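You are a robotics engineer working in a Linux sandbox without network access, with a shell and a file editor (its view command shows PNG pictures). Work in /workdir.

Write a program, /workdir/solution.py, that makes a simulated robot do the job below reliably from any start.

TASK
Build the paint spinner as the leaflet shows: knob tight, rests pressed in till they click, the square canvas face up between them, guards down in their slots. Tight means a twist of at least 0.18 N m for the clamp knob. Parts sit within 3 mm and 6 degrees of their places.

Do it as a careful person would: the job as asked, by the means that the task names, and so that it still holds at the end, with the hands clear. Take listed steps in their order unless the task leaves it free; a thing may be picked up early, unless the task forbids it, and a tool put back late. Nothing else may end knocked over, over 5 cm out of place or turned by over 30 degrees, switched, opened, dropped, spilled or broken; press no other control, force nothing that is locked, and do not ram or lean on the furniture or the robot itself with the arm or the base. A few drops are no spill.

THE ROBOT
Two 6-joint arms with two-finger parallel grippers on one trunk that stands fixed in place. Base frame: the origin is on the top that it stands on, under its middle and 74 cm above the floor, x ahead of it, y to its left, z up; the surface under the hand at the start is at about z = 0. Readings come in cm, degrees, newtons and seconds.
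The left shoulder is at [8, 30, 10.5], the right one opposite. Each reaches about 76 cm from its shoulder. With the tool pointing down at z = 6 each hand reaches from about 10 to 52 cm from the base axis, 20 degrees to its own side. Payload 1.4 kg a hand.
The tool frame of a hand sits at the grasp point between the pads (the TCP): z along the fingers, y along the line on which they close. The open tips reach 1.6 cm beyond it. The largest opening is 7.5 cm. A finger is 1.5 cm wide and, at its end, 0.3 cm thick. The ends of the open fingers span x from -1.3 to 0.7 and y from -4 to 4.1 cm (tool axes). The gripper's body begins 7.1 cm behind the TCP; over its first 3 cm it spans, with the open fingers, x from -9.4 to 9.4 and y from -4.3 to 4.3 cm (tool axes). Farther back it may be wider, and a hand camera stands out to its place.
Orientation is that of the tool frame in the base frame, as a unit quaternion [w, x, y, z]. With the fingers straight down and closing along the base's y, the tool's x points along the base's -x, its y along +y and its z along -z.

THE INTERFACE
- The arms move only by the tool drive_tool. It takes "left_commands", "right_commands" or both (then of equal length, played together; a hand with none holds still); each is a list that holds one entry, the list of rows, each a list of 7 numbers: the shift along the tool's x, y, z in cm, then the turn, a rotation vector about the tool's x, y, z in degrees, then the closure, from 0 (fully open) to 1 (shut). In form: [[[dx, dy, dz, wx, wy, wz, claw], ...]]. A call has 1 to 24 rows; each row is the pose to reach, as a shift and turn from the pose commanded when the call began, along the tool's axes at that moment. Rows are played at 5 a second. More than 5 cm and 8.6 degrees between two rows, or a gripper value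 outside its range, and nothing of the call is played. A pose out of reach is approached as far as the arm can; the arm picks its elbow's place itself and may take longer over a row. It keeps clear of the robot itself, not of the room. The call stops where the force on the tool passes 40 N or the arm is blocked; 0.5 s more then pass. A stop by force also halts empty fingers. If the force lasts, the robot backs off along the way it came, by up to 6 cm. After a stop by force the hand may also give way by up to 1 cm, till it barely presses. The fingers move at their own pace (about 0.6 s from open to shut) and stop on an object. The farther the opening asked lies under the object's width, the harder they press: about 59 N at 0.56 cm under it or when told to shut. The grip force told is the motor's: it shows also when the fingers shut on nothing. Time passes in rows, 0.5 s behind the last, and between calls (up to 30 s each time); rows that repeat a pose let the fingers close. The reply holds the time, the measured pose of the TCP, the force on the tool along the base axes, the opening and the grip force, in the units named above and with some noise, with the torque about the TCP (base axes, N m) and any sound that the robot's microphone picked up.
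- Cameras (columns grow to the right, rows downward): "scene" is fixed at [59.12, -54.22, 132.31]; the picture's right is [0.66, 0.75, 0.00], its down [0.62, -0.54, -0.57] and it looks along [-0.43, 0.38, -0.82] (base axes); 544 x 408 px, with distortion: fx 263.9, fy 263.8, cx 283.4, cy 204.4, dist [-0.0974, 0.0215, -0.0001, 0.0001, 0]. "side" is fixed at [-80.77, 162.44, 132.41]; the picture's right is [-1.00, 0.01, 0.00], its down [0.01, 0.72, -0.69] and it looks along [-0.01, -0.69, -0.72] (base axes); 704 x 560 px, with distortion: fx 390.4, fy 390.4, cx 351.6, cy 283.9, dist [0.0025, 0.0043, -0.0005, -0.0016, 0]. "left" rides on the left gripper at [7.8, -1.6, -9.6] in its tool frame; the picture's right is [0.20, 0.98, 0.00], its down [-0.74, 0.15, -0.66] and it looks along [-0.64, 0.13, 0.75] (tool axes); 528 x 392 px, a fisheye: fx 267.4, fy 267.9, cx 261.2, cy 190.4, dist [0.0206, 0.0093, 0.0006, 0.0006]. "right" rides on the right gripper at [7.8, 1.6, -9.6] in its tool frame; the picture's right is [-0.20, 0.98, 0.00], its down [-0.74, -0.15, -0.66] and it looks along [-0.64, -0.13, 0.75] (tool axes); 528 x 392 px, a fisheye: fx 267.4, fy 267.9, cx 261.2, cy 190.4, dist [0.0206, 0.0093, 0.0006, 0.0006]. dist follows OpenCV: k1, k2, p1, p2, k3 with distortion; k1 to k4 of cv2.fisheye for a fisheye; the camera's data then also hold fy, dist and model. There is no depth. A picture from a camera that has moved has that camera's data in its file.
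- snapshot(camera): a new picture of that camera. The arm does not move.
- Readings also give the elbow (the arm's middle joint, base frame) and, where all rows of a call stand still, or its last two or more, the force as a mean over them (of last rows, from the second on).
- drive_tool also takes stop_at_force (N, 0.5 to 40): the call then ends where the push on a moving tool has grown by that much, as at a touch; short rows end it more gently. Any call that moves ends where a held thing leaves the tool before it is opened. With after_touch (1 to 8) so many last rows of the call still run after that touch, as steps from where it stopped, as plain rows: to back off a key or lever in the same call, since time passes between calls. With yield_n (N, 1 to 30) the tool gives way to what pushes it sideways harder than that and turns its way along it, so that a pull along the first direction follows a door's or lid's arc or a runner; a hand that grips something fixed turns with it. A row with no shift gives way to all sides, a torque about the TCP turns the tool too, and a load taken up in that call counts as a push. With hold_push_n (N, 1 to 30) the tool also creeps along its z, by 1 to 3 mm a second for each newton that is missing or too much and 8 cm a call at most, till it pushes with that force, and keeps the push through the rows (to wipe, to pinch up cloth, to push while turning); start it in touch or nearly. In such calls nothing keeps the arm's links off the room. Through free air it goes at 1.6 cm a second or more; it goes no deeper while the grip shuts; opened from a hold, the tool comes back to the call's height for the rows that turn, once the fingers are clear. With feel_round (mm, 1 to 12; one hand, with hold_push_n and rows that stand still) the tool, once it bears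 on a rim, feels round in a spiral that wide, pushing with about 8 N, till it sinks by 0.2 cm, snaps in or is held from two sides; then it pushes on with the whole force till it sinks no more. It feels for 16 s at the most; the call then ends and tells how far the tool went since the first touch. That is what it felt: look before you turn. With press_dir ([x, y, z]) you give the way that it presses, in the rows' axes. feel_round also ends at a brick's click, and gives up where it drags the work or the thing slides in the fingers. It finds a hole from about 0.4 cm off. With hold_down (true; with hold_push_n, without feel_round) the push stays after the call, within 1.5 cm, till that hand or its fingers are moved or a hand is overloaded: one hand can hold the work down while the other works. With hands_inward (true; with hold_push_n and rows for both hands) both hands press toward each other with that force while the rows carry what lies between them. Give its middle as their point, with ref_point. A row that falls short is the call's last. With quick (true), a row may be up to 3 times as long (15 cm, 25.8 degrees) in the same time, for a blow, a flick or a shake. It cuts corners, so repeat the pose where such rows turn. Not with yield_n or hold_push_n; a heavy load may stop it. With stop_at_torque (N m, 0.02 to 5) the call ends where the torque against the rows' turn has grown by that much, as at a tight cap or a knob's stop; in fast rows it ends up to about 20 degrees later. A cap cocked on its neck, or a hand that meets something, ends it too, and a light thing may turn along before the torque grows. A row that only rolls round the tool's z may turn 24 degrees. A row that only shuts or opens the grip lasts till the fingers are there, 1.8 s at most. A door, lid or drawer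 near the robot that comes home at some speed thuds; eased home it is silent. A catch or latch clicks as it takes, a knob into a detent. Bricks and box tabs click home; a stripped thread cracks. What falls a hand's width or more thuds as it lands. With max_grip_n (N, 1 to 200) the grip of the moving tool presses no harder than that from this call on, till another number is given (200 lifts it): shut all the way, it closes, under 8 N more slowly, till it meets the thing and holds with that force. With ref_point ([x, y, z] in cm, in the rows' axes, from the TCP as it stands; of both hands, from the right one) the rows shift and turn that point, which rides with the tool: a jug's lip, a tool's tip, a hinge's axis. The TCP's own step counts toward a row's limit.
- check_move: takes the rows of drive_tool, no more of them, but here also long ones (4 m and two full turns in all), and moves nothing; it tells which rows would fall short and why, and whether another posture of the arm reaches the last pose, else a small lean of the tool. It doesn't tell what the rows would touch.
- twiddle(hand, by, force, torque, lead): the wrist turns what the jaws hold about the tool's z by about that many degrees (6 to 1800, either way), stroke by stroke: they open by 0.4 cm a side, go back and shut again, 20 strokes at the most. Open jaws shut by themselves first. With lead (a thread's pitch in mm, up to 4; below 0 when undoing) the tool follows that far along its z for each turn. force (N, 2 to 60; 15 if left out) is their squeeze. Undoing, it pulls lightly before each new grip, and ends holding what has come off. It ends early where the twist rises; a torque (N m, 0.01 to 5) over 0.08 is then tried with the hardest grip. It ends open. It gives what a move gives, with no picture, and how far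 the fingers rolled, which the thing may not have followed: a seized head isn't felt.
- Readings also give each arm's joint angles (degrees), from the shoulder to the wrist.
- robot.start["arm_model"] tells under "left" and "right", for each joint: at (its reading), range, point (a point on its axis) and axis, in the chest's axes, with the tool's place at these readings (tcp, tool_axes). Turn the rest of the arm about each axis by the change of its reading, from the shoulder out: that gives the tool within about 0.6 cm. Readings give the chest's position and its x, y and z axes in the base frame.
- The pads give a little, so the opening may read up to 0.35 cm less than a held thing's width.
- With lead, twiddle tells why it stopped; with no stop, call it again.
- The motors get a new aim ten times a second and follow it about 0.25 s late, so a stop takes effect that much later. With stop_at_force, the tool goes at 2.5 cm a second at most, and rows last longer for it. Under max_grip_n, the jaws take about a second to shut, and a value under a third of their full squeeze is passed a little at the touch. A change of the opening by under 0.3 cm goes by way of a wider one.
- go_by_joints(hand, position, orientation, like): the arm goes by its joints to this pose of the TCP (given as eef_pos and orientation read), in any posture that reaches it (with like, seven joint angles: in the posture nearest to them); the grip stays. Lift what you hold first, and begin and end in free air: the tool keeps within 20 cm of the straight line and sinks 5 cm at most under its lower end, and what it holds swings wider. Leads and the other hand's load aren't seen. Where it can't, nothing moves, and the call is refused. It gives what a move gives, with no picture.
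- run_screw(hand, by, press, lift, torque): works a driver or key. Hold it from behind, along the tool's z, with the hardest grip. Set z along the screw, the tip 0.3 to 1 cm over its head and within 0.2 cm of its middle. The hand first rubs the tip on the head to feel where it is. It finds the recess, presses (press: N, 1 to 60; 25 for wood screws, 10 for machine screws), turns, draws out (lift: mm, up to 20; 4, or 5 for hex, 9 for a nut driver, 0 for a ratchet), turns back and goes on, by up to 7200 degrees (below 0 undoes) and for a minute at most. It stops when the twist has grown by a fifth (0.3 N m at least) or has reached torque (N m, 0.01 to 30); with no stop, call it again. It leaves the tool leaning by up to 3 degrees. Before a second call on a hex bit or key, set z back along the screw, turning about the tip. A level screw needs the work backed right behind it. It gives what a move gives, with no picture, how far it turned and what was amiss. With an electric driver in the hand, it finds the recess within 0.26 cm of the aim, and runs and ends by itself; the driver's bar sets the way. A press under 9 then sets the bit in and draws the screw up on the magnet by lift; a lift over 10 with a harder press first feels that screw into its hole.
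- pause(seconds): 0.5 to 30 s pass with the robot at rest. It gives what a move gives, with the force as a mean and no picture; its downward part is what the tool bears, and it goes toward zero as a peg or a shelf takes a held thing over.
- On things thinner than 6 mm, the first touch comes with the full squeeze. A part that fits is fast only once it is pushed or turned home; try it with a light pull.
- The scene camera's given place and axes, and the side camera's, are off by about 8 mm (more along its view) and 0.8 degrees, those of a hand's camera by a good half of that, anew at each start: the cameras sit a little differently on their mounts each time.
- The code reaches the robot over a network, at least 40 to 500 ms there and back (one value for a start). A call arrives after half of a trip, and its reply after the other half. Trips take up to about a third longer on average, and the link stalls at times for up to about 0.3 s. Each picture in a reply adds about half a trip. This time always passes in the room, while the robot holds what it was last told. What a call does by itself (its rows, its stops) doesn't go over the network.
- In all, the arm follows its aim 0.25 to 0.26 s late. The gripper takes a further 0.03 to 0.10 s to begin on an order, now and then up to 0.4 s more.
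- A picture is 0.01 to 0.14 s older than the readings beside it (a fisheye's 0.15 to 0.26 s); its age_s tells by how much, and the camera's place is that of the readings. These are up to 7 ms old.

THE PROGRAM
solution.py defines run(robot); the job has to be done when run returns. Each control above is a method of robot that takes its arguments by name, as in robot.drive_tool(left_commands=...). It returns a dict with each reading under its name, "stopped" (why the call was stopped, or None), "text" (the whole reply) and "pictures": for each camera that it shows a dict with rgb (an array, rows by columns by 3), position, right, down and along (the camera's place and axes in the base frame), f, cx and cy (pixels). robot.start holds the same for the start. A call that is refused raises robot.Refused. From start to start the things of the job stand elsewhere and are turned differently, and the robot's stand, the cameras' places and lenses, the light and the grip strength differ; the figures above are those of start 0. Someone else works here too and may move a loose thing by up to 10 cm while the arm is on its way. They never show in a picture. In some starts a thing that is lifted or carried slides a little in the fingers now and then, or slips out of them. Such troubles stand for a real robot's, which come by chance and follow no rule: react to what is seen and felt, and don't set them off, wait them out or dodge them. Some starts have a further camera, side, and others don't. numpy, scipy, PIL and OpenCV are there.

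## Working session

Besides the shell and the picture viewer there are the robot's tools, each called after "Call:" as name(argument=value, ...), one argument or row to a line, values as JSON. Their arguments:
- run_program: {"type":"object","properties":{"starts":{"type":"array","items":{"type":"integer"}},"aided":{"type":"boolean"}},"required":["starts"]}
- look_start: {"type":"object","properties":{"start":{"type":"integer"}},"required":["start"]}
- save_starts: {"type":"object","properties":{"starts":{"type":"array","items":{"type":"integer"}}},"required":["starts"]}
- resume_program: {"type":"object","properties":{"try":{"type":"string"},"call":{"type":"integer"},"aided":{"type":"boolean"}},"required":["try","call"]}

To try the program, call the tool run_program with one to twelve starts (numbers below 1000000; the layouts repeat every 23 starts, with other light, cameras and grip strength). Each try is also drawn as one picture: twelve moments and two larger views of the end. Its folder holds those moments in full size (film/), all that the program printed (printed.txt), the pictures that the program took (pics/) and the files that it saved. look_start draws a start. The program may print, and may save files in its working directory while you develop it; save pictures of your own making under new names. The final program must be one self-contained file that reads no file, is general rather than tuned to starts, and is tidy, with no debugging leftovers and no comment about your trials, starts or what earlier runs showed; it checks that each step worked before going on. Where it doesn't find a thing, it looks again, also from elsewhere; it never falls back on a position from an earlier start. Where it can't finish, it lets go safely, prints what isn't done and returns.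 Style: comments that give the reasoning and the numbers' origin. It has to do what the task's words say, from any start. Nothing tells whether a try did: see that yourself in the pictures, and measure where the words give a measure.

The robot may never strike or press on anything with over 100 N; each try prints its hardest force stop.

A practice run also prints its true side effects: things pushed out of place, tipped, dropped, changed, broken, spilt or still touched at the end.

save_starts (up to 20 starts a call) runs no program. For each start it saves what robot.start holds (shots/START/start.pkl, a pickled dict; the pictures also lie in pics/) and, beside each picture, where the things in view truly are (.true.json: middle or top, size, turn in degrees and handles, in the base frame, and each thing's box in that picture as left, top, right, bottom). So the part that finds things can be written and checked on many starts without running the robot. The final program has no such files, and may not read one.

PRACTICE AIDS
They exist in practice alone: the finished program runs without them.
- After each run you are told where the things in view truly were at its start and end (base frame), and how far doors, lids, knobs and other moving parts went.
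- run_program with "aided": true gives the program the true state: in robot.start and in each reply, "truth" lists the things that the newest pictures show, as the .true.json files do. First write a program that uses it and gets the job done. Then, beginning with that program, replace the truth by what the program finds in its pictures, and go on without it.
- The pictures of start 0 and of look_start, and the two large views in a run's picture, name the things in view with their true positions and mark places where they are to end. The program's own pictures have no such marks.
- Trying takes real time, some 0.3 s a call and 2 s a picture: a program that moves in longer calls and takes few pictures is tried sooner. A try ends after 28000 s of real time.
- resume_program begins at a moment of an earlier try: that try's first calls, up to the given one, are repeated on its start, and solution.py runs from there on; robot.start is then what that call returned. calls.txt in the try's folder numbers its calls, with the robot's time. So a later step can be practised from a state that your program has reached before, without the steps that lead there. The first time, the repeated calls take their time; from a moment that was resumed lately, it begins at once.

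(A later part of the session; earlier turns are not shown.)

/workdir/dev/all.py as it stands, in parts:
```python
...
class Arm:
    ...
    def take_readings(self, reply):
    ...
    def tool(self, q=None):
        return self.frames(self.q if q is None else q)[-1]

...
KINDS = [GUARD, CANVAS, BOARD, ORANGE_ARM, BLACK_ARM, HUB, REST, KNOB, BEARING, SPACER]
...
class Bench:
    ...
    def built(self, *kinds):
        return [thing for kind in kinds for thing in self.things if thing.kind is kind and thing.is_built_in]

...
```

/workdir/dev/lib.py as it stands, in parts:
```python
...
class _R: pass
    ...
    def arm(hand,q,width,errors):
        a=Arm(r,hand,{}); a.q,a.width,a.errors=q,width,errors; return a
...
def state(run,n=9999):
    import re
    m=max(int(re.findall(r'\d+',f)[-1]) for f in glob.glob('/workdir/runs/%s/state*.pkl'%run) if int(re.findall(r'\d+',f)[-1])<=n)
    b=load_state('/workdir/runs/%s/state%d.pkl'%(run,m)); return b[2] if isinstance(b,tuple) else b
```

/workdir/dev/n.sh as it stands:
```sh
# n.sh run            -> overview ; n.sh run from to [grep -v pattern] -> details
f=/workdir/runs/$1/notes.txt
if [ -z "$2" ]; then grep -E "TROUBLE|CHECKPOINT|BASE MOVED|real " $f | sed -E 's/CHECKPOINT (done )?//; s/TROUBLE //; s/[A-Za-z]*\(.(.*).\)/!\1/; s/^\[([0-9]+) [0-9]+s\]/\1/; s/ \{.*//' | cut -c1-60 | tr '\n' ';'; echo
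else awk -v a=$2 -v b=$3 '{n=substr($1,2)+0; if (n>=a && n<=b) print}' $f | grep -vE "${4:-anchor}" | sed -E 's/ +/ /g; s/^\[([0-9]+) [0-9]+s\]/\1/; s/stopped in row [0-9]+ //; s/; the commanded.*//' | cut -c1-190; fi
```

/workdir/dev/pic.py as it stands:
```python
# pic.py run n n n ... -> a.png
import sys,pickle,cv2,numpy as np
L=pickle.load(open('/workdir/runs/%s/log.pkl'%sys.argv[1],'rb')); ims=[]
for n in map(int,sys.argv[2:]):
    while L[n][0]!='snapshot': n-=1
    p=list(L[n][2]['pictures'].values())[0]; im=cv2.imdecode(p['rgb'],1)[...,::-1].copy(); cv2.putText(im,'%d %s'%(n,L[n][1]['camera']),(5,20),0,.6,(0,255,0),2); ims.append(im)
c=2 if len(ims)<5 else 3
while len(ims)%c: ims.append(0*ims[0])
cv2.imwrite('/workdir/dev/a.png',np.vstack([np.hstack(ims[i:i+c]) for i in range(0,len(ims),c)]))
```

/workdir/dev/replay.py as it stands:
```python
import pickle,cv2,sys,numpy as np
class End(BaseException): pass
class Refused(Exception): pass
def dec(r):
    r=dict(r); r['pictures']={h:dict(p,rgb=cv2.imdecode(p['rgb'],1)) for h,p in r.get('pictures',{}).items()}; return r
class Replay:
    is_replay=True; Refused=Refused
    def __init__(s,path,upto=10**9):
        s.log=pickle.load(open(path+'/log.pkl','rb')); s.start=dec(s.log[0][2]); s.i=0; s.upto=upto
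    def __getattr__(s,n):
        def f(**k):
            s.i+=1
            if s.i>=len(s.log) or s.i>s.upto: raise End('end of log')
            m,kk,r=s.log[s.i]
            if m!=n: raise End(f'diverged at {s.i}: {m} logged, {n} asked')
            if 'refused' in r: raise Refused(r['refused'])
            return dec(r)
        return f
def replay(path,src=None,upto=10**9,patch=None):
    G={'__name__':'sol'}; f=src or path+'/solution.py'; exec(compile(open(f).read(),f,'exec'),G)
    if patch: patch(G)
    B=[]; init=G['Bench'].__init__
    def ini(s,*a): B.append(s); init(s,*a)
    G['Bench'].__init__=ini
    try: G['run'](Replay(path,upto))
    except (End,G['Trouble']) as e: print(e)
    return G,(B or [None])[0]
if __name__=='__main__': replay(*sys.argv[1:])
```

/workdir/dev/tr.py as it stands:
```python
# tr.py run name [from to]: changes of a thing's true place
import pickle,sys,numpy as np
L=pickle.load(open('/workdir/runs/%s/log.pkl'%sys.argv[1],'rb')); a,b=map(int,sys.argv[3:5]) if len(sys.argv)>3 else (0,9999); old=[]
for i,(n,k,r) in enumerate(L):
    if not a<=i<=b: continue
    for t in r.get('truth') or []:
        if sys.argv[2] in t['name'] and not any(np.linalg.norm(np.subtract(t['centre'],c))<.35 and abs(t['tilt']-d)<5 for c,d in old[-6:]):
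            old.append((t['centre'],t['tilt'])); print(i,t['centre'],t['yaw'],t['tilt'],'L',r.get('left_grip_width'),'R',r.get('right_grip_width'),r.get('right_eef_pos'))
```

```bash
cd /workdir/dev; python3 pic.py 025_start103 101 108 110 119 125 127; sh n.sh 025_start103 99 123; python3 tr.py 025_start103 "spinner arm" 99 290
```

```text
99 measure guard 104 0.58 [-0.62 -0.14 0.01 -0.14 0.12 -0.21]
99 measure guard 105 0.59 [-0.49 -0.13 0.03 0.21 -0.21 -0.11]
99 measure guard 101 0.57 [-0.51 -0.3 -0.01 -0.14 -0.2 -0.21]
99 measure guard 100 0.6 [-0.52 -0.02 0. 0.09 -0.3 -0.09]
99 canvas 0.74* 0.17 0.12 0.20
99 board 0.58* 0.08 0.27 0.11
99 orange arm 0.93*
99 black arm 0.80* 0.27 0.27 0.24
99 hub 0.79* 0.06 0.27 0.36
99 rest 0.89* 0.86* 0.90* 0.85*
99 knob 0.88*
99 bearing 0.39 0.87* 0.62* 0.31 0.34
99 spacer 0.46 0.73* 0.60 0.51 0.52 0.52 0.22 0.28 0.39 0.30
99 CHECKPOINT survey
99 == bearing 129 right 3.51 [ 0.31 0. -0.95] [-0.41 0. 1.83] 3.7 (0.00 -0.00 2.50 t0.0 y-0.0)
101 sight bearing 0.83 [ 0.14 0.01 -0.05]
102 stopped: (right hand): the force on the tool changed by as much as was asked
102 TROUBLE Trouble('the fingers meet something beside the bearing')
112 inspect bearing 129 0.68 [ 18.36 -21.95 0.4 ] 0.0
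112 == bearing 129 right 0.02 [ 0.02 -0. -1. ] [-0.03 0. 2.8 ] 0.1 None
115 sight bearing 0.65 [ 0.17 -0.05 -0.05]
119 sight bearing 0.57 [0.02 0.13 0.05]
120 drag F0,0,3 M-0.02 w0.00 [ 18.52 -21.98 2.41] [[18.5, -21.8, 0.4], [11.5, -42.0, 0.4]]
121 drag F-2,1,5 M-0.04 w0.00 [ 22.73 -25.91 1.62] [[18.5, -21.9, 0.4], [11.5, -42.0, 0.4]]
99 [22.2, -12.5, 0.6] -90.0 0 L None R None None
99 [15.9, -23.1, 0.6] 108.0 0 L None R None None
102 [16.1, -23.0, 0.9] 108.0 13 L 0.59 R 3.71 [17.91, -22.03, 2.86]
```

View /workdir/dev/a.png

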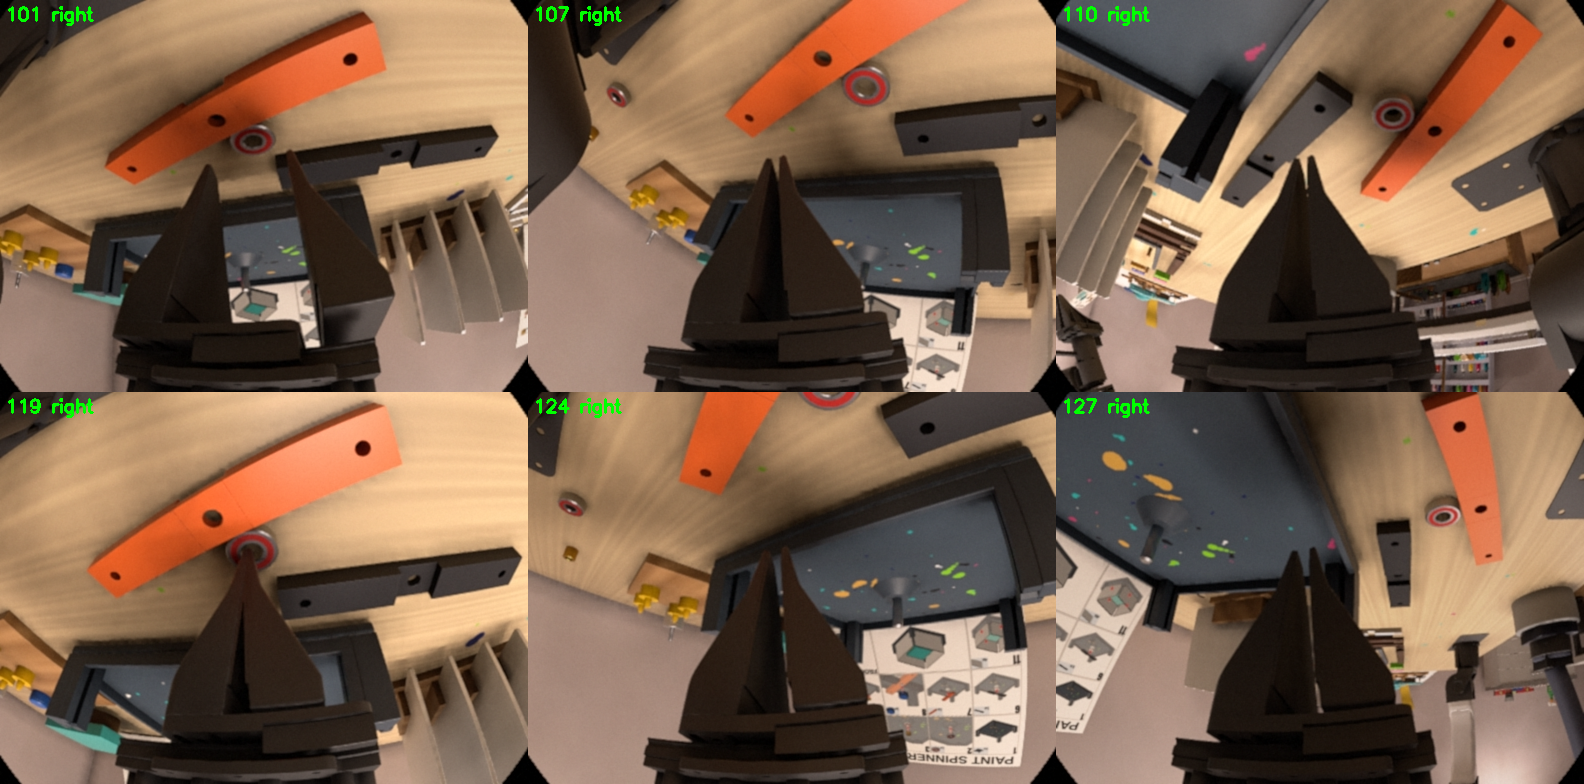

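```bash
cd /workdir/dev; cat rp.py
cat > t33.py <<'E'
from lib import *
b=state('025_start113',299)
L=pickle.load(open('/workdir/runs/025_start113/log.pkl','rb'))
for i in range(268,300):
    n,k,r=L[i]
    if n=='drive_tool':
        h=[x for x in k if 'commands' in x][0][:-9]; a=b.left if h=='left' else b.right; a.take_readings(r); print(i,h,a.q.round(),a.tool()[:3,3],a.width)
for t in b.things: print(t.name,t.middle,t.is_sure,round(t.score,2))
E
python3 t33.py; tail -8 ../runs/025_start113/notes.txt | cut -c1-200; cat ../runs/025_start113/printed.txt
```

```text
# replay with hooks: FITS = every fit_part call (call no, kind, start, views, result), VIEWS by call no
import sys; sys.path.insert(0,'/workdir/dev')
exec(open('/workdir/dev/lib.py').read())
from replay import replay,End
import io
def rp(run,upto=None,quiet=True):
    path='/workdir/runs/'+run; FITS=[]; VIEWS={}
    upto=upto or len(pickle.load(open(path+'/log.pkl','rb')))-2
    def patch(G):
        if quiet: G['_NOTES']=io.StringIO()
        fp=G['fit_part']; lk=G['Arm'].look
        def f(kind,pose,views,*a):
            r=fp(kind,pose,views,*a); FITS.append((G['REC'].n,kind,pose,views,a,r)); return r
        def l(s):
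            v=lk(s); VIEWS[G['REC'].n]=v; v.truth=G['REC'].last_truth; v.n=G['REC'].n; return v
        G['fit_part']=f; G['Arm'].look=l
    G,b=replay(path,patch=patch,upto=upto)
    return G,b,FITS,VIEWS
270 left [ 20. -24.  90.  73.  -0.  -3.] [29.22 37.48 29.4 ] 0.44
271 left [ 25. -26.  90.  80.   0.  -0.] [25.45 38.4  28.67] 0.44
272 right [ 25.  13.  84.  70.  -5. -13.] [ 37.04 -15.55  15.  ] 0.51
273 right [ 63.  -2. 108.  53.  -3. -53.] [23.85 -2.49 12.97] 0.51
275 right [71. 20. 74. 71. 17. 76.] [20.77  7.87 15.31] 0.51
276 right [72. 24. 69. 74. 21. 97.] [21.36 10.23 15.68] 0.51
278 right [ 66.  -6. 111.  39.  -2.  44.] [17.88  3.75 14.45] 0.51
280 right [-24. -22.  91.  64.   3.  15.] [ 30.84 -41.29  30.3 ] 0.51
281 right [-45. -26.  90.  79.  -0.   0.] [ 20.09 -45.02  28.2 ] 0.51
282 left [-64.  12.  96.  70. -11.  32.] [22.87  4.29 10.6 ] 0.0
283 left [-65.  17.  99.  64.  -8.  44.] [23.32  3.04  6.37] 0.0
285 left [-65.  19. 103.  57.  -8.  45.] [23.45  2.86  3.19] 0.0
287 left [-65.  20. 105.  55.  -8.  45.] [23.41  2.9   2.25] 0.0
288 left [-63.   8. 120.  50.  -9.  47.] [22.43  8.06  2.19] 0.0
289 left [-62.   6. 115.  56.  -8.  48.] [22.48  7.55  5.33] 0.0
290 left [-25. -23. 108.  83.  -9.  44.] [24.21 26.63 19.21] 0.0
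291 left [ 26. -25.  90.  80.   1.   1.] [25.61 38.49 28.22] 0.0
292 right [ 40. -31. 133.   8.  22.  87.] [35.56 -8.59 25.5 ] 0.51
293 right [ 75. -32. 157.  -7.  25. 112.] [18.26  1.29 13.71] 0.51
295 right [ 63. -10. 113.  27.   1.  -1.] [24.05  3.61 17.76] 0.51
296 right [ 58.   5.  99.  71. -23. -87.] [21.26 -1.57 12.62] 0.51
298 right [  74.   27.   66.   84.   -1. -114.] [21.67  9.3  15.06] 0.51
guard 102 [38.15  8.34  7.51] True 0.92
guard 101 [37.7   4.34  7.54] True 0.92
guard 100 [38.28  0.45  7.45] True 0.91
guard 104 [38.08 12.34  7.52] True 0.86
canvas 105 [ 46.86 -45.08   4.19] True 0.82
board 106 [ 31.51 -45.76   0.61] False 0.57
orange arm 110 [ 18.66 -11.83   0.58] True 0.89
black arm 111 [23.72  3.22  0.59] False 0.77
rest 116 [ 30.04 -51.84   2.  ] True 0.97
rest 119 [ 31.11 -46.07   2.  ] True 0.92
rest 117 [ 24.23 -50.79   2.  ] True 0.88
rest 118 [ 25.29 -44.97   2.  ] True 0.85
knob 120 [ 36.4  -52.97   2.15] True 0.9
bearing 122 [ 39.86 -19.75   2.9 ] True 0.96
spacer 126 [ 39.86 -19.75   4.  ] True 0.96
bearing 127 [ 39.86 -19.75   5.1 ] True 0.94
hub 115 [ 39.86 -19.75   4.65] True 0.92
  File "solution.py", line 2552, in run
    b.install(plan, fin); checkpoint('done ' + name, b)
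    ~~~~~~~~~^^^^^^^^^^^
  File "solution.py", line 2085, in install
    raise Trouble(troubles[-1])
<run_path>.Trouble: there is no free way for the right arm

[299 697s] real 902 cpu 186 {'drive_tool': 330, 'snapshot': 125}
<run_path>.Trouble: there is no free way for the right arm
```

```bash
cd /workdir; sh dev/n.sh 025_start102 769 830 "zzz" | cut -c1-190 | sed -E 's/ \| gua (-?[0-9.]+,-?[0-9.]+) z1.3 y-?[0-9]+ t[01]//g'; tail -22 runs/025_start99/notes.txt | cut -c1-160
```

```text
769 anchor posts right 0.38 0.78
769 anchor right 0 [-0.1 -0.14 -0.14]
769 confirm guard 102 0.65 (0.03 -11.75 1.37 t0.5 y-0.2)
769 CHECKPOINT done guard 3
769 guards (4, 1, 2, 3) (0, 1, 2, 3) 1
769 == guard 103 left 2.83 [ 0.91 0. -0.41] [-3.48 0. 11.55] 2.6 (11.80 0.00 1.30 t0.0 y-90.0)
772 sight guard 0.4 [ 0.29 0.11 -0.15]
774 sight guard 0.5 [ 0.1 -0.15 0.08]
776 sight guard 0.47 [-0.03 -0.02 0. ]
777 gripped 0.34 [-0.16 0. -0.04 -0. -0.29 -0. ]
782 anchor posts left 0 0.0
783 anchor posts right 0.47 0.74
783 anchor right 0 [-0.07 0.05 -0.11]
783 held guard 0.64 [-0.13 -0.07 0.25 0.15 -0.15 0.15] (12.66 0.60 11.36 t2.6 y-89.0) | gua 12.5,0.9 z11.0 
789 anchor posts left 0.06 0.68
790 anchor posts right 0.44 0.71
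790 anchor right 0 [-0.05 0.03 -0.12]
790 held guard 0.6 [-0.02 -0.05 -0.22 -0.03 0.46 0.06] (11.95 0.00 8.06 t0.7 y-90.1) | gua 12.0,0.0 z7.9 y-
793 slide 5.55 (11.73 -0.26 7.20 t1.0 y-89.7) F5,1,1 M-0.06 w0.34 | gua 11.8,-0.2 z7.0 y-90 t1
793 lag [0.25 0.46] F5,1,1 M-0.06 w0.34 | gua 11.8,-0.2 z7.0 y-90 t1
794 lag [0.14 0.29] F7,0,1 M-0.10 w0.34 | gua 12.8,-0.1 z6.9 y-90 t2
795 slide 4.75 (12.80 -0.40 6.30 t2.2 y-90.2) F7,1,0 M-0.04 w0.34 | gua 12.8,-0.1 z6.2 y-90 t2
795 lag [0.17 0.33] F7,1,0 M-0.04 w0.34 | gua 12.8,-0.1 z6.2 y-90 t2
795 lag [0.17 0.33] F7,1,0 M-0.04 w0.34 | gua 12.8,-0.1 z6.2 y-90 t2
796 anchor posts left 0.07 0.78
797 anchor posts right 0.43 0.72
797 anchor right 0 [-0.05 0.01 -0.13]
797 held guard 0.47 [-0.06 0.01 -0.03 -0.15 -0.2 -0.04] (12.82 -0.35 6.25 t2.1 y-90.3) | gua 12.8,-0.2 z6.2
798 lag [0.14 0.34] F7,0,0 M0.00 w0.34 | gua 12.8,-0.2 z4.7 y-90 t2
798 lag [0.14 0.34] F7,0,0 M0.00 w0.34 | gua 12.8,-0.2 z4.7 y-90 t2
799 anchor posts left 0.1 0.7
799 anchor left 0 [-0.18 0.27 -0.39]
800 anchor posts right 0.42 0.7
800 anchor right 0 [-0.06 0. -0.13]
800 held guard 0.6 [-0.23 0.04 -0.32 0.05 0.33 0.13] (13.12 -0.28 4.70 t2.3 y-90.3) | gua 12.8,-0.2 z4.7 y-
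801 lag [0.5 0.65] F7,0,0 M0.05 w0.34 | gua 12.9,-0.4 z2.0 y-90 t3
801 lag [0.5 0.65] F7,0,0 M0.05 w0.34 | gua 12.9,-0.4 z2.0 y-90 t3
802 slide -0.25 (13.30 -0.52 1.57 t3.1 y-90.4) F5,0,0 M0.07 w0.34 | gua 13.0,-0.5 z1.6 y-90 t3
806 anchor posts left 0.2 0.7
806 anchor left 0 [ 0.06 0.09 -0.24]
807 anchor posts right 0.37 0.67
807 anchor right 0 [-0.07 -0.02 -0.13]
807 confirm guard 103 0.34 (12.38 0.11 0.75 t3.3 y-88.5) | gua 13.2,-0.4 z0.0 y-90 t6
811 anchor right 4 [ 0.06 -0.22 -0.16]
811 anchor posts right 0.09 0.6
811 anchor right 0 [ 0.04 -0.16 -0.07]
811 confirm guard 103 0.42 (11.69 0.68 1.32 t1.4 y-90.5) | gua 13.2,-0.4 z0.0 y-90 t6
811 CHECKPOINT done guard 4
813 real 2287 cpu 162 {'drive_tool': 1666, 'snapshot': 246}
    try: _run(REC)
         ~~~~^^^^^
  File "solution.py", line 2552, in run
    b.install(plan, fin); checkpoint('done ' + name, b)
    ~~~~~~~~~^^^^^^^^^^^
  File "solution.py", line 2071, in install
    self.carry(hold)
    ~~~~~~~~~~^^^^^^
  File "solution.py", line 1967, in carry
    arm.travel(arm.joints_for(hold.tool_at(hold.seat.depth + 2.5)), None, 2, [arm.joints_for(hold.tool_at(0))])
    ~~~~~~~~~~^^^^^^^^^^^^^^^^^^^^^^^^^^^^^^^^^^^^^^^^^^^^^^^^^^^^^^^^^^^^^^^^^^^^^^^^^^^^^^^^^^^^^^^^^^^^^^^^^
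  File "solution.py", line 512, in travel
    way = self.find_way(goal, opening, margin, attempts)
  File "solution.py", line 406, in find_way
    if free(*ends):
       ~~~~^^^^^^^
  File "solution.py", line 397, in free
    q = np.clip(np.linspace(a, b, int(np.abs(b - a).max() / 2.5) + 3), Q_MIN + 1, Q_MAX - 1)
                                  ~~~^^^^^^^^^^^^^^^^^^^^^^^^^^^
ValueError: cannot convert float NaN to integer

[718 1634s] real 2006 cpu 148 {'drive_tool': 1395, 'snapshot': 215}
```

```bash
cd /workdir; cat > dev/g.sh <<'E'
# g.sh run a b : compact guard notes
awk -v a=$2 -v b=$3 '{n=substr($1,2)+0; if (n>=a && n<=b) print}' /workdir/runs/$1/notes.txt | grep -v anchor | uniq | sed -E 's/ +/ /g; s/^\[([0-9]+) [0-9]+s\]/\1/; s/ \| gua (-?[0-9.]+,-?[0-9.]+) z1\.[0-4] y-?[0-9]+ t[0-9]+//g; s/ M-?[0-9.]+ w[0-9.]+//' | sed -E '/ lag /s/\|.*//' | cut -c1-150
E
sh dev/n.sh 025_start107;  sh dev/n.sh 025_start99;  sh dev/g.sh 025_start99 700 718 | head -12; sh dev/g.sh 025_start92 810 948
```

```text
90 survey;121 lower bearing;151 spacer;180 upper bearing;214 hub;266 black arm;301 orange arm;388 knob;428 rest 1;478 rest 2;528 rest 3;572 rest 4;613 canvas;650 guard 1;690 guard 2;761 guard 3;880 guard 4;883 real 2378 cpu 153;
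103 survey;135 lower bearing;179 spacer;208 upper bearing;253 hub;291 black arm;327 orange arm;420 knob;466 rest 1;516 rest 2;568 rest 3;613 rest 4;658 canvas;702 guard 1;718 real 2006 cpu 148;
702 confirm guard 100 0.53 (-0.03 -11.50 1.38 t1.2 y-0.2)
702 CHECKPOINT done guard 1
702 guards (4, 5, 3) (2, 1, 3) 2
702 == guard 101 left 0.89 [ 0.67 0. -0.74] [-2. 0. 11.96] 2.6 (-11.80 0.00 1.30 t0.0 y-90.0)
704 sight guard 0.65 [ 0.69 0.46 -0.29]
708 sight guard 0.69 [-1.78 -0.08 0.04]
712 sight guard 0.63 [-0.13 0. 0.02]
716 sight guard 0.66 [-3.56 -0.11 0.09]
717 gripped 0.35 [-2.75 0. 2.56 0. -1.32 -0. ]
718 Traceback (most recent call last):
718 real 2006 cpu 148 {'drive_tool': 1395, 'snapshot': 215}
810 confirm canvas 107 0.79 (0.26 -0.07 9.26 t0.9 y60.1) | can 0.2,-0.0 z9.3 y-29 t1
810 CHECKPOINT done canvas
810 guards (4, 5, 6, 7) (0, 3, 1, 2) 8
810 == guard 103 left 0.72 [ 0.67 0. -0.74] [-2. 0. 11.96] 2.6 (-11.80 0.00 1.30 t0.0 y-90.0)
813 sight guard 0.69 [ 0.2 -0.19 -0.26]
817 sight guard 0.68 [ 0.17 0.49 -0.02]
821 sight guard 0.66 [-0.03 -0.03 -0.07]
825 sight guard 0.66 [-0.09 -0.23 0.05]
826 gripped 0.34 [-1.09 0. 0.19 0. -7.23 0. ]
833 held guard 0.56 [-0.32 -0.08 -0.39 0.41 2.13 0.12] (-9.98 0.63 11.81 t6.4 y-89.7) | gua -10.6,0.8 z11.5 y-89 t6
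840 held guard 0.58 [ 0.27 -0.06 -0.04 -0.49 -1.27 -0.36] (-11.56 -0.27 8.38 t1.4 y-89.8) | gua -11.4,0.2 z8.1 y-89 t1
846 slide 5.55 (-11.61 -0.29 7.08 t0.9 y-90.4) F2,-5,1 | gua -11.7,0.0 z6.9 y-90 t0
846 lag [0.14 0.33] F2,-5,1 
847 lag [0.17 0.88] F0,3,-3 
850 held guard 0.61 [-0.21 0.04 -0.05 0.5 0.82 0.23] (-11.49 -0.25 10.00 t1.4 y-90.1) | gua -11.6,0.0 z9.7 y-90 t1
857 held guard 0.6 [ 0.02 0.03 -0.05 -0.31 -0.32 -0.17] (-11.87 -0.27 8.31 t1.6 y-90.3) | gua -11.8,0.0 z8.0 y-90 t1
861 slide 5.55 (-11.72 -0.58 7.33 t1.2 y-89.9) F2,-3,3 | gua -11.6,-0.3 z7.1 y-89 t1
861 lag [0.32 0.65] F2,-3,3 
862 lag [0.27 0.88] F1,0,-2 
866 held guard 0.47 [-0.22 0.07 -0. 0.12 0.22 -0.12] (-11.42 -0.29 10.08 t1.6 y-90.2) | gua -11.6,-0.2 z9.8 y-89 t2
873 held guard 0.49 [ 0.11 -0.17 0.05 0.3 0.2 0.09] (-11.60 -0.70 8.74 t1.6 y-89.9) | gua -11.5,-0.5 z8.3 y-89 t2
879 slide 5.55 (-11.90 -0.21 7.12 t1.5 y-90.5) F1,-2,4 | gua -11.6,-0.2 z6.8 y-90 t2
879 lag [0.21 0.33] F1,-2,4 
880 lag [-0.38 -0.56] F2,-1,0 
881 slide 4.75 (-11.95 -0.08 5.84 t0.7 y-90.1) F2,-3,1 | gua -11.6,-0.1 z5.6 y-89 t1
881 lag [-0.1 -0.32] F2,-3,1 
883 held guard 0.49 [-0.1 0.05 0.11 -0.35 -0.23 0.62] (-11.81 -0.23 5.87 t1.2 y-89.2) | gua -11.6,-0.1 z5.6 y-89 t1
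884 lag [0.09 0. ] F-1,3,-1 
886 held guard 0.45 [-0.18 -0.04 0.11 0.27 1.1 0.68] (-11.82 -0.08 4.71 t1.3 y-89.1) | gua -11.6,-0.2 z4.4 y-90 t1
887 lag [ 0.22 -0.15] F0,0,5
888 slide -0.25 (-11.86 -0.18 1.44 t1.2 y-89.6) F-1,4,10
893 confirm guard 103 0.56 (-11.74 -0.15 1.40 t1.3 y-90.1)
893 CHECKPOINT done guard 1
893 guards (4, 5, 6, 2) (0, 3, 1, 2) 7
893 == guard 101 left 1.89 [ 0.81 0. -0.59] [-3.55 0. 11.79] 2.6 (0.00 11.80 1.30 t0.0 y-0.0)
895 sight guard 0.57 [ 0.47 -0.09 -0.07]
899 sight guard 0.61 [-0.26 0.31 0.03]
903 sight guard 0.66 [ 0.63 -0.53 -0.05]
907 sight guard 0.67 [-0.42 0.32 -0.1 ]
908 gripped 0.34 [-1.84 -0. 0.61 0. -8.9 -0. ]
915 held guard 0.59 [ 0.67 -0.01 0.05 0.92 0.67 0.76] (0.99 11.93 13.39 t4.1 y0.3) | gua 0.5,12.3 z12.7 y0 t5
922 held guard 0.63 [-0.23 0.08 -0.07 -0.22 -0.09 -0.29] (0.57 9.40 9.54 t14.8 y0.2) | gua 0.0,11.0 z8.7 y0 t15
928 slide 5.55 (0.74 9.29 7.99 t16.5 y0.6) F0,-4,1 | gua 0.2,11.0 z7.0 y0 t17
928 lag [0.89 1.39] F0,-4,1 
929 lag [1.02 1.55] F0,5,-2 
932 held guard 0.64 [ 0.13 0.05 0.03 -0.06 -0.04 -0.13] (0.73 9.36 10.54 t16.6 y0.0) | gua 0.1,11.2 z9.6 y0 t17
939 held guard 0.64 [-0.16 -0.09 -0.02 -0.03 0.19 -0.17] (0.49 9.79 9.40 t13.2 y0.7) | gua -0.0,11.2 z8.6 y1 t14
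945 slide 5.55 (0.62 9.13 7.95 t15.5 y0.2) F1,-4,0 | gua 0.2,10.9 z7.0 y0 t16
945 lag [0.86 1.34] F1,-4,0 
946 lag [0.94 1.47] F-1,3,-2 
948 Traceback (most recent call last):
948 real 2575 cpu 168 {'drive_tool': 1872, 'snapshot': 279}
```

```bash
cd /workdir/dev; cat > jq.py <<'E'
# jq.py run a b: joints after each drive call
from lib import *
run,a,z=sys.argv[1],int(sys.argv[2]),int(sys.argv[3]); b=state(run,a)
L=pickle.load(open('/workdir/runs/%s/log.pkl'%run,'rb'))
for i in range(a,min(z+1,len(L))):
    n,k,r=L[i]
    if n=='drive_tool':
        h=[x for x in k if 'commands' in x][0]; arm=b.left if h[0]=='l' else b.right; arm.take_readings(r); print(i,h[0],len(k[h][0]),arm.q.round(1),arm.tool()[:3,3].round(1),arm.force.round(0),arm.torque,np.round(k[h][0][-1][:6],1))
E
python3 jq.py 025_start92 893 946; python3 jq.py 025_start99 702 718; python3 tr.py 025_start99 guard 650 718
```

```text
894 l 16 [-43.4 -20.2 132.9  13.1 -12.7  -9.5] [33.   9.1 13.9] [ 1. -2.  1.] [0.08 0.   0.01] [ 17.9   6.7 -17.8 -46.   -2.5 -37. ]
896 l 10 [-42.6 -11.3 127.7   5.2 -14.   -7.7] [37.3  6.8 14.6] [-2.  2. -1.] [ 0.04  0.07 -0.06] [-3.6  0.2  3.6 -2.5 -4.3  1.8]
897 l 5 [-42.3 -12.8 131.7   0.2 -14.3  -7.6] [37.2  7.1 14.2] [ 2. -2.  1.] [ 0.    0.12 -0.02] [ 0.7  0.4 -0.1 -0.1 -2.4 -0.9]
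898 l 5 [-42.2 -14.4 135.7  -5.7 -14.4  -7.6] [37.2  7.3 14.1] [ 2. -2.  1.] [-0.01  0.06 -0.05] [ 0.1  0.1 -0.1  0.3 -3.1 -0.9]
900 l 10 [-42.1 -13.9 129.6   5.  -13.7  -6.8] [36.8  7.5 15. ] [-2.  2. -2.] [-0.08 -0.01  0.02] [-0.1 -0.1 -0.6  0.8  6.   2.6]
901 l 5 [-41.8 -14.3 132.9   0.8 -13.6  -6.7] [36.8  7.8 14. ] [ 1. -2.  1.] [0.01 0.05 0.02] [ 0.5  0.   0.4  0.1 -2.3 -0.7]
902 l 5 [-42.5 -15.3 135.7  -3.3 -13.7  -6.7] [36.5  7.5 13.9] [ 2. -2.  1.] [ 0.03  0.07 -0.01] [ 0.1 -0.2 -0.1  0.6 -2.6 -0.5]
904 l 9 [-41.8 -11.9 128.3   4.8 -13.9  -6.3] [37.5  7.4 14.6] [-1.  1. -2.] [-0.06 -0.03  0.01] [-0.7  0.5  0.6 -2.   5.4  1.4]
905 l 5 [-42.2 -12.1 131.4   0.9 -13.9  -6.3] [37.2  7.2 13.7] [ 2. -1.  1.] [ 0.02  0.09 -0.05] [ 0.3 -0.4  0.3  0.7 -2.4 -0.3]
906 l 5 [-42.  -13.3 134.2  -3.4 -13.9  -6.1] [37.3  7.3 13.8] [ 2. -2.  1.] [0.04 0.04 0.03] [-0.1  0.1 -0.   0.2 -2.6 -0.8]
908 l 2 [-42.  -13.5 134.7  -3.8 -14.4  -5.6] [37.3  7.6 13.7] [ 1. -1.  1.] [0.12 0.08 0.  ] [ 0.  0.  0. -0. -0. -0.]
909 l 10 [-41.7 -17.4 125.7   4.5 -14.2  -5.4] [37.8  7.4 20.4] [ 1. -0. -3.] [ 0.01 -0.02  0.07] [-6.1  0.2 -2.7  0.4 -4.4 -1.2]
910 l 20 [-64.3  -8.5  69.9  34.  -68.2 -22.5] [33.2  8.8 48.2] [-2.  1. -4.] [ 0.02 -0.01  0.06] [-23.6  -0.7 -14.5 -26.5 -23.8 -24. ]
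911 l 13 [-67.7  22.2  63.5  56.9 -61.9 -50.4] [35.6 -5.7 26. ] [-0.  2. -2.] [-0.01 -0.05  0.03] [25.3 -7.3  1.8 -4.2 19.7 16.7]
912 r 20 [ -15.1    0.3   83.    57.4  -59.1 -105.5] [ 47.  -27.8  32.4] [-3.  2. -1.] [-0.01  0.09 -0.04] [ -37.5   22.3   -1.7   -0.5  -36.7 -116.9]
913 r 6 [  -9.6    1.1   78.3   54.6  -62.5 -109.2] [ 47.4 -23.2  36.4] [-2.  1. -1.] [-0.05  0.05 -0.03] [ -4.5  -3.3   2.3   1.5  -6.9 -10.6]
916 l 12 [-67.8  24.7  68.5  50.8 -60.1 -52.5] [35.9 -7.6 21.8] [-1.  4. -3.] [ 0.06 -0.03  0.04] [ 3.7 -1.7  1.8  1.1  1.7 -2. ]
917 l 5 [-67.8  21.6  73.9  46.1 -59.9 -52.6] [35.7 -7.3 21.8] [ 1. -5.  1.] [ 0.07  0.   -0.02] [-0.1  0.4 -0.3  1.1 -0.7 -2.1]
918 l 5 [-67.6  18.8  78.5  41.6 -59.7 -52.6] [35.6 -6.9 21.9] [ 0. -2. -1.] [ 0.02 -0.02  0.04] [ 0.1  0.5 -0.   0.9 -0.7 -2.1]
919 l 5 [-67.7  15.5  84.6  36.8 -59.8 -52.7] [35.3 -6.2 21.6] [ 0. -4.  0.] [0.06 0.02 0.04] [ 0.1  0.7 -0.2  1.  -0.7 -2. ]
920 l 5 [-67.7  12.5  89.3  31.8 -59.6 -52.8] [35.1 -5.9 21.8] [ 0. -3.  0.] [0.05 0.09 0.01] [-0.2  0.4 -0.2  1.4 -0.9 -2.7]
923 l 11 [-67.6  24.5  68.2  51.1 -59.8 -52.9] [36.  -7.5 22.1] [-1.  5. -3.] [-0.01  0.07 -0.08] [-0.1 -1.6  0.8 -5.4  2.2  9.1]
924 l 5 [-67.5  22.4  73.5  47.1 -59.9 -53. ] [35.9 -7.1 21.2] [ 0. -5.  1.] [ 0.04  0.1  -0.02] [ 0.4  0.3  0.1  0.7 -0.5 -1.4]
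925 l 5 [-67.7  19.9  77.7  43.4 -59.9 -53.1] [35.6 -6.8 21.2] [ 1. -4.  0.] [ 0.    0.09 -0.01] [ 0.1  0.3 -0.2  1.1 -0.6 -1.7]
926 l 5 [-67.6  17.1  82.2  39.3 -59.9 -53.1] [35.4 -6.4 21.4] [ 0. -4.  0.] [-0.01  0.08 -0.03] [-0.1  0.5 -0.1  0.8 -0.6 -2. ]
927 l 5 [-67.6  14.6  86.7  35.2 -59.9 -52.9] [35.3 -5.9 21.3] [ 0. -4.  0.] [ 0.03  0.07 -0.02] [ 0.1  0.4 -0.1  0.9 -0.6 -1.9]
928 l 12 [-67.7  11.2  95.6  25.  -60.  -52.8] [35.1 -5.7 20.1] [ 0. -4.  1.] [ 0.04  0.09 -0.02] [ 1.   0.5  0.2  2.1 -1.4 -4.2]
929 l 20 [-67.6  10.8  96.1  24.2 -59.7 -52.2] [35.1 -5.7 20.3] [-0.  5. -2.] [-0.01  0.05 -0.05] [ 0.2  0.1  0.  -0.4  0.3  0.8]
930 l 8 [-67.7  10.8  90.5  30.2 -59.7 -52.4] [35.  -5.6 22.7] [ 0.  1. -3.] [ 0.    0.05 -0.02] [-2.4 -0.4 -1.   0.  -0.  -0. ]
933 l 11 [-68.   24.7  66.6  52.4 -60.4 -54.1] [35.8 -7.7 22.8] [-0.  5. -3.] [-0.03  0.06 -0.03] [ 0.3 -2.2  0.8 -5.3  3.1  9.4]
934 l 5 [-67.9  22.7  71.8  49.1 -60.4 -54.4] [35.6 -7.2 21.7] [ 0. -2. -1.] [ 0.01  0.06 -0.03] [ 0.7  0.5  0.2  0.5 -0.3 -1.1]
935 l 5 [-67.9  19.5  77.5  44.8 -60.4 -54.4] [35.4 -6.5 21.5] [ 1. -5.  0.] [0.03 0.07 0.01] [ 0.1  0.5 -0.1  0.7 -0.4 -1.4]
936 l 5 [-67.8  17.6  81.2  40.7 -60.4 -54.4] [35.4 -6.4 21.4] [ 0. -5.  0.] [ 0.02  0.06 -0.02] [ 0.1  0.3 -0.   1.  -0.6 -2. ]
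937 l 5 [-67.8  14.3  86.1  36.2 -60.4 -54.3] [35.1 -5.9 21.8] [ 1. -4.  1.] [ 0.01  0.09 -0.02] [-0.2  0.5 -0.3  1.2 -0.7 -2.3]
940 l 10 [-67.8  25.7  66.8  52.2 -60.3 -52.8] [36.  -7.7 21.9] [-1.  5. -3.] [-0.01 -0.02  0.02] [ 0.4 -1.8  0.8 -3.2  3.3  8.8]
941 l 5 [-67.7  23.3  72.3  48.6 -60.3 -52.8] [35.8 -7.1 21. ] [ 0. -5.  0.] [0.03 0.03 0.04] [ 0.4  0.5  0.   0.4 -0.3 -0.9]
942 l 5 [-67.8  21.   76.   45.  -60.3 -52.9] [35.6 -6.9 21.2] [ 0. -3.  0.] [ 0.02 -0.01  0.02] [-0.1  0.1 -0.3  1.2 -0.7 -2. ]
943 l 5 [-67.9  18.3  80.3  41.5 -60.2 -52.9] [35.3 -6.5 21.3] [ 1. -4.  0.] [0.09 0.02 0.  ] [-0.1  0.4 -0.1  0.8 -0.6 -1.8]
944 l 5 [-67.4  16.1  84.2  37.4 -60.2 -52.7] [35.5 -6.  21.3] [ 0. -4.  0.] [0.04 0.03 0.06] [ 0.   0.5  0.1  0.5 -0.6 -1.7]
945 l 11 [-67.9  12.6  93.4  27.2 -60.3 -53. ] [35.1 -6.  20.1] [ 1. -4.  0.] [ 0.09  0.07 -0.01] [ 1.   0.4  0.1  1.7 -2.1 -4.9]
946 l 20 [-68.   12.5  93.6  26.7 -60.3 -52.9] [35.1 -6.1 20.2] [-1.  3. -2.] [-0.02  0.04 -0.09] [ 0.2  0.1  0.1 -0.4  0.2  0.8]
703 l 17 [-38.1  -0.9 103.8  37.6 -22.2 -34.5] [40.   9.5 15.3] [ 2. -2.  1.] [ 0.01  0.06 -0.02] [-15.9  18.3 -18.7 -21.4 -59.   31.6]
705 l 12 [-34.7   5.  104.   29.9 -22.2 -29.1] [43.8 10.  12.8] [-3.  2. -1.] [-0.01  0.04 -0.02] [-1.   0.6  4.4 -1.5 -1.4  2.2]
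706 l 5 [-34.7   3.8 105.3  28.8 -22.3 -29.1] [43.6 10.1 13. ] [ 2. -2.  1.] [-0.04  0.05 -0.02] [ 0.   0.2 -0.4  0.5 -0.9 -0.5]
707 l 5 [-34.7   3.1 106.8  27.4 -22.3 -28.8] [43.5 10.2 12.8] [ 2. -2.  1.] [ 0.    0.07 -0.02] [ 0.2  0.  -0.   0.3 -0.4 -0.1]
709 l 9 [-36.5   0.9 108.1  29.7 -22.3 -29.8] [41.7  9.9 13. ] [ 1. -1. -0.] [-0.03  0.01 -0.04] [ 1.4 -0.1 -1.4 -0.   1.8  0.6]
710 l 5 [-36.1   0.3 109.2  29.  -22.3 -29.8] [41.7 10.3 12.8] [ 1. -2.  0.] [ 0.02  0.02 -0.04] [-0.1  0.2  0.1  0.2 -0.8 -0.7]
711 l 5 [-36.1   0.3 109.2  28.9 -22.1 -29.9] [41.7 10.2 12.8] [ 1. -1.  0.] [ 0.05  0.   -0.01] [ 0.2 -0.3 -0.1  1.1  0.7  0. ]
713 l 7 [-36.7   0.8 108.   29.7 -22.6 -29.9] [41.7  9.9 13.1] [-2.  3. -2.] [-0.04  0.    0.01] [-0.1  0.  -0.1 -1.3  0.1  0.9]
714 l 5 [-36.3  -0.1 109.8  29.1 -22.6 -29.9] [41.4 10.4 12.7] [ 1. -2.  0.] [ 0.01  0.03 -0.04] [ 0.1  0.4  0.   0.1 -0.8 -0.7]
715 l 5 [-36.3  -0.1 109.9  28.7 -22.3 -29.9] [41.4 10.3 12.7] [ 0. -1. -0.] [0.01 0.02 0.04] [ 0.1 -0.4 -0.   1.1  0.3 -0.1]
717 l 2 [-36.3  -0.3 110.   28.7 -22.4 -29.9] [41.4 10.4 12.7] [ 2. -1.  1.] [0.06 0.11 0.09] [-0.  0.  0.  0. -0. -0.]
718 l 10 [-35.8  -1.1 100.   38.3 -21.7 -29.7] [41.6 10.4 17.7] [ 0.  1. -3.] [-0.03 -0.03  0.07] [-3.7 -0.3 -3.6  0.3 -0.6 -0.3]
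650 [44.3, 14.4, 7.5] 1.0 3 L 0.51 R 1.75 [39.41, -26.71, 11.73]
650 [44.4, 10.6, 7.5] 1.0 0 L 0.51 R 1.75 [39.41, -26.71, 11.73]
650 [44.5, 6.6, 7.5] 1.0 0 L 0.51 R 1.75 [39.41, -26.71, 11.73]
650 [44.5, 2.6, 7.5] 1.0 0 L 0.51 R 1.75 [39.41, -26.71, 11.73]
662 [44.4, 8.6, 2.0] -89.0 0 L 0.51 R 2.65 [41.54, 2.56, 16.21]
672 [44.5, 2.4, 12.7] 1.0 1 L 0.51 R 0.35 [43.99, 2.1, 17.88]
673 [39.9, -31.8, 16.0] 2.0 1 L 0.51 R 0.35 [39.53, -31.75, 21.86]
674 [44.3, 14.4, 7.5] 1.0 3 L 0.51 R 0.35 [39.54, -31.78, 21.83]
674 [44.4, 10.6, 7.5] 1.0 0 L 0.51 R 0.35 [39.54, -31.78, 21.83]
674 [44.5, 6.6, 7.5] 1.0 0 L 0.51 R 0.35 [39.54, -31.78, 21.83]
678 [42.2, -32.0, 14.7] 2.0 2 L 0.51 R 0.35 [41.83, -31.92, 20.54]
685 [39.7, -31.9, 14.3] 3.0 1 L 0.51 R 0.35 [39.12, -31.94, 20.2]
687 [40.0, -32.1, 14.5] 3.0 1 L 0.51 R 0.35 [39.29, -32.08, 20.42]
688 [40.1, -31.8, 13.5] 3.0 1 L 0.51 R 0.35 [39.64, -31.95, 19.35]
689 [44.3, 14.4, 7.5] 1.0 3 L 0.51 R 0.35 [39.71, -32.03, 19.17]
689 [44.4, 10.6, 7.5] 1.0 0 L 0.51 R 0.35 [39.71, -32.03, 19.17]
689 [44.5, 6.6, 7.5] 1.0 0 L 0.51 R 0.35 [39.71, -32.03, 19.17]
690 [40.2, -31.8, 12.7] 3.0 2 L 0.51 R 0.35 [39.73, -31.95, 18.51]
693 [40.0, -31.8, 10.9] 3.0 1 L 0.51 R 0.35 [39.38, -31.82, 16.68]
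696 [40.0, -31.8, 8.0] 3.0 1 L 0.51 R 0.35 [39.29, -31.71, 13.82]
703 [44.4, 8.6, 2.0] -89.0 0 L 2.6 R 1.63 [37.34, -31.79, 16.73]
704 [44.3, 14.4, 7.5] 1.0 3 L None R None None
704 [44.4, 10.6, 7.5] 1.0 0 L None R None None
704 [44.5, 6.6, 7.5] 1.0 0 L None R None None
718 [44.6, 10.5, 12.5] 0.0 2 L 0.35 R 1.63 [37.34, -31.78, 16.82]
```

```bash
cd /workdir/dev; cat > t34.py <<'E'
from lib import *
import re
for run in sys.argv[1:]:
    print(run)
    for n in sorted(int(re.findall(r'\d+',f)[-1]) for f in glob.glob('/workdir/runs/%s/state*.pkl'%run)):
        b=state(run,n); print(n,len(b.built(*KINDS)),*[((a.command-a.q).round(1)) for a in b.arms])
E
python3 t34.py 025_start92 025_start107
```

```text
025_start92
100 0 [ 1.8 -0.5 -1.7  1.1 -0.5  2. ] [-0.  -0.3  0.4 -0.9 -0.5 -0.6]
158 1 [-0.2  0.5 -0.3  0.6 -1.6 -1. ] [-0.1 -0.2 -0.2  0.4  0.  -0.3]
190 2 [-0.5 -0.9  0.9  0.5 -1.  -0.6] [-0.1 -0.  -0.5  0.8  0.2 -0.4]
271 3 [-0.2  0.3  0.2  0.5 -0.1 -1.7] [-0.1 -0.2 -0.2  0.4 -0.1 -0.5]
297 4 [-0.2  0.3  0.2  0.5 -0.1 -1.7] [-0.  -0.2 -0.2  0.4 -0.  -0.1]
347 5 [-0.1 -0.1  0.9 -0.7 -0.4 -0.4] [-0.1 -0.2 -0.2  0.4 -0.5 -0.5]
447 6 [ 0.3 -1.1  2.9 -2.1  0.6 -1.3] [ 0.1 -0.2 -0.2  0.4  0.4  0.5]
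540 7 [-0.5 -1.9  0.2  2.4 -0.5 -1.6] [-0.2 -0.4  0.   0.1 -0.  -0.3]
598 8 [0.  0.1 0.1 2.1 1.2 0.1] [-0.1 -0.2 -0.2  0.4 -0.2 -0.4]
651 9 [-0.   0.5  0.9  2.3  0.8 -0.8] [-0.1 -0.2 -0.2  0.4 -0.2 -0.5]
709 10 [-0.   1.4  0.5  3.5  0.7 -0.9] [-0.1 -0.2 -0.2  0.4 -0.2 -0.5]
766 11 [-0.1  2.9 -1.4  5.7  0.7 -1.3] [-0.1 -0.2 -0.2  0.4 -0.2 -0.5]
810 12 [-0.4  2.9 -0.6  5.1 -1.1  0.8] [-0.1 -0.2  0.2  0.9 -0.6 -0.9]
893 13 [-0.2  2.  -0.5  5.5  1.3 -1. ] [-0.4  0.1  0.  -0.5 -0.6 -0.7]
025_start107
90 0 [-0.1  0.2 -0.3 -0.5  0.8 -0.6] [ 0.1 -0.2 -0.1  0.4 -0.2 -0.6]
121 1 [ 0.1  0.2 -0.  -0.6  0.8 -0.6] [-0.  -0.4 -0.3  0.4  0.2 -0.4]
151 2 [-0.   0.   0.1 -0.9 -0.7 -0.2] [ 0.1 -0.1 -0.4  0.6 -0.1 -0.1]
180 3 [-0.   0.   0.1 -0.9 -0.7 -0.2] [ 0.2 -0.3  0.1  0.1  0.4 -0. ]
214 4 [-0.   0.1 -0.2  0.7  0.6  0.5] [ 0.1 -0.5 -0.   0.2  0.   0.4]
266 5 [ 0.1  0.1  0.5 -1.1  0.7 -0.4] [-0.1 -0.2 -0.2  0.4 -0.4 -0.5]
301 6 [ 0.3  0.6  0.8 -0.8  1.8 -0.3] [ 0.1 -0.2 -0.2  0.4  0.4  0.4]
388 7 [-0.3 -0.5 -0.2  0.9  0.3 -1.8] [ 0.1  0.2 -0.   0.3 -0.  -0.1]
428 8 [ 0.1  0.2 -0.2  0.5  1.4 -0.2] [-0.1 -0.1 -0.1  0.4 -0.4 -0.5]
478 9 [0.2 1.1 0.1 1.3 2.4 0.7] [ 0.1 -0.2 -0.2  0.4  0.4  0.5]
528 10 [0.3 1.9 0.3 1.5 2.4 0.8] [-0.1 -0.2 -0.2  0.4 -0.5 -0.4]
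572 11 [0.2 2.6 0.2 2.  2.3 0.7] [-0.1 -0.2 -0.2  0.4 -0.4 -0.4]
613 12 [-0.4  3.7 -0.7  2.1 -0.2 -0.1] [-0.2  0.5  0.2 -0.4 -0.7 -0.1]
650 13 [0.7 2.3 0.1 2.3 3.5 1.1] [ 0.3 -0.5  0.5  0.1 -0.4 -0.2]
690 14 [ 0.3  2.3 -0.   2.3  1.6 -0.3] [ 0.  -0.2  0.4 -0.8 -0.4  0.5]
761 15 [-0.4  3.2  0.8  3.1 -0.   1. ] [0.3 0.  0.1 0.8 1.  0.9]
880 16 [-0.3  2.4  0.9  2.7  0.7  1.4] [-0.1 -0.3  0.5 -0.4 -0.7  0.7]
```

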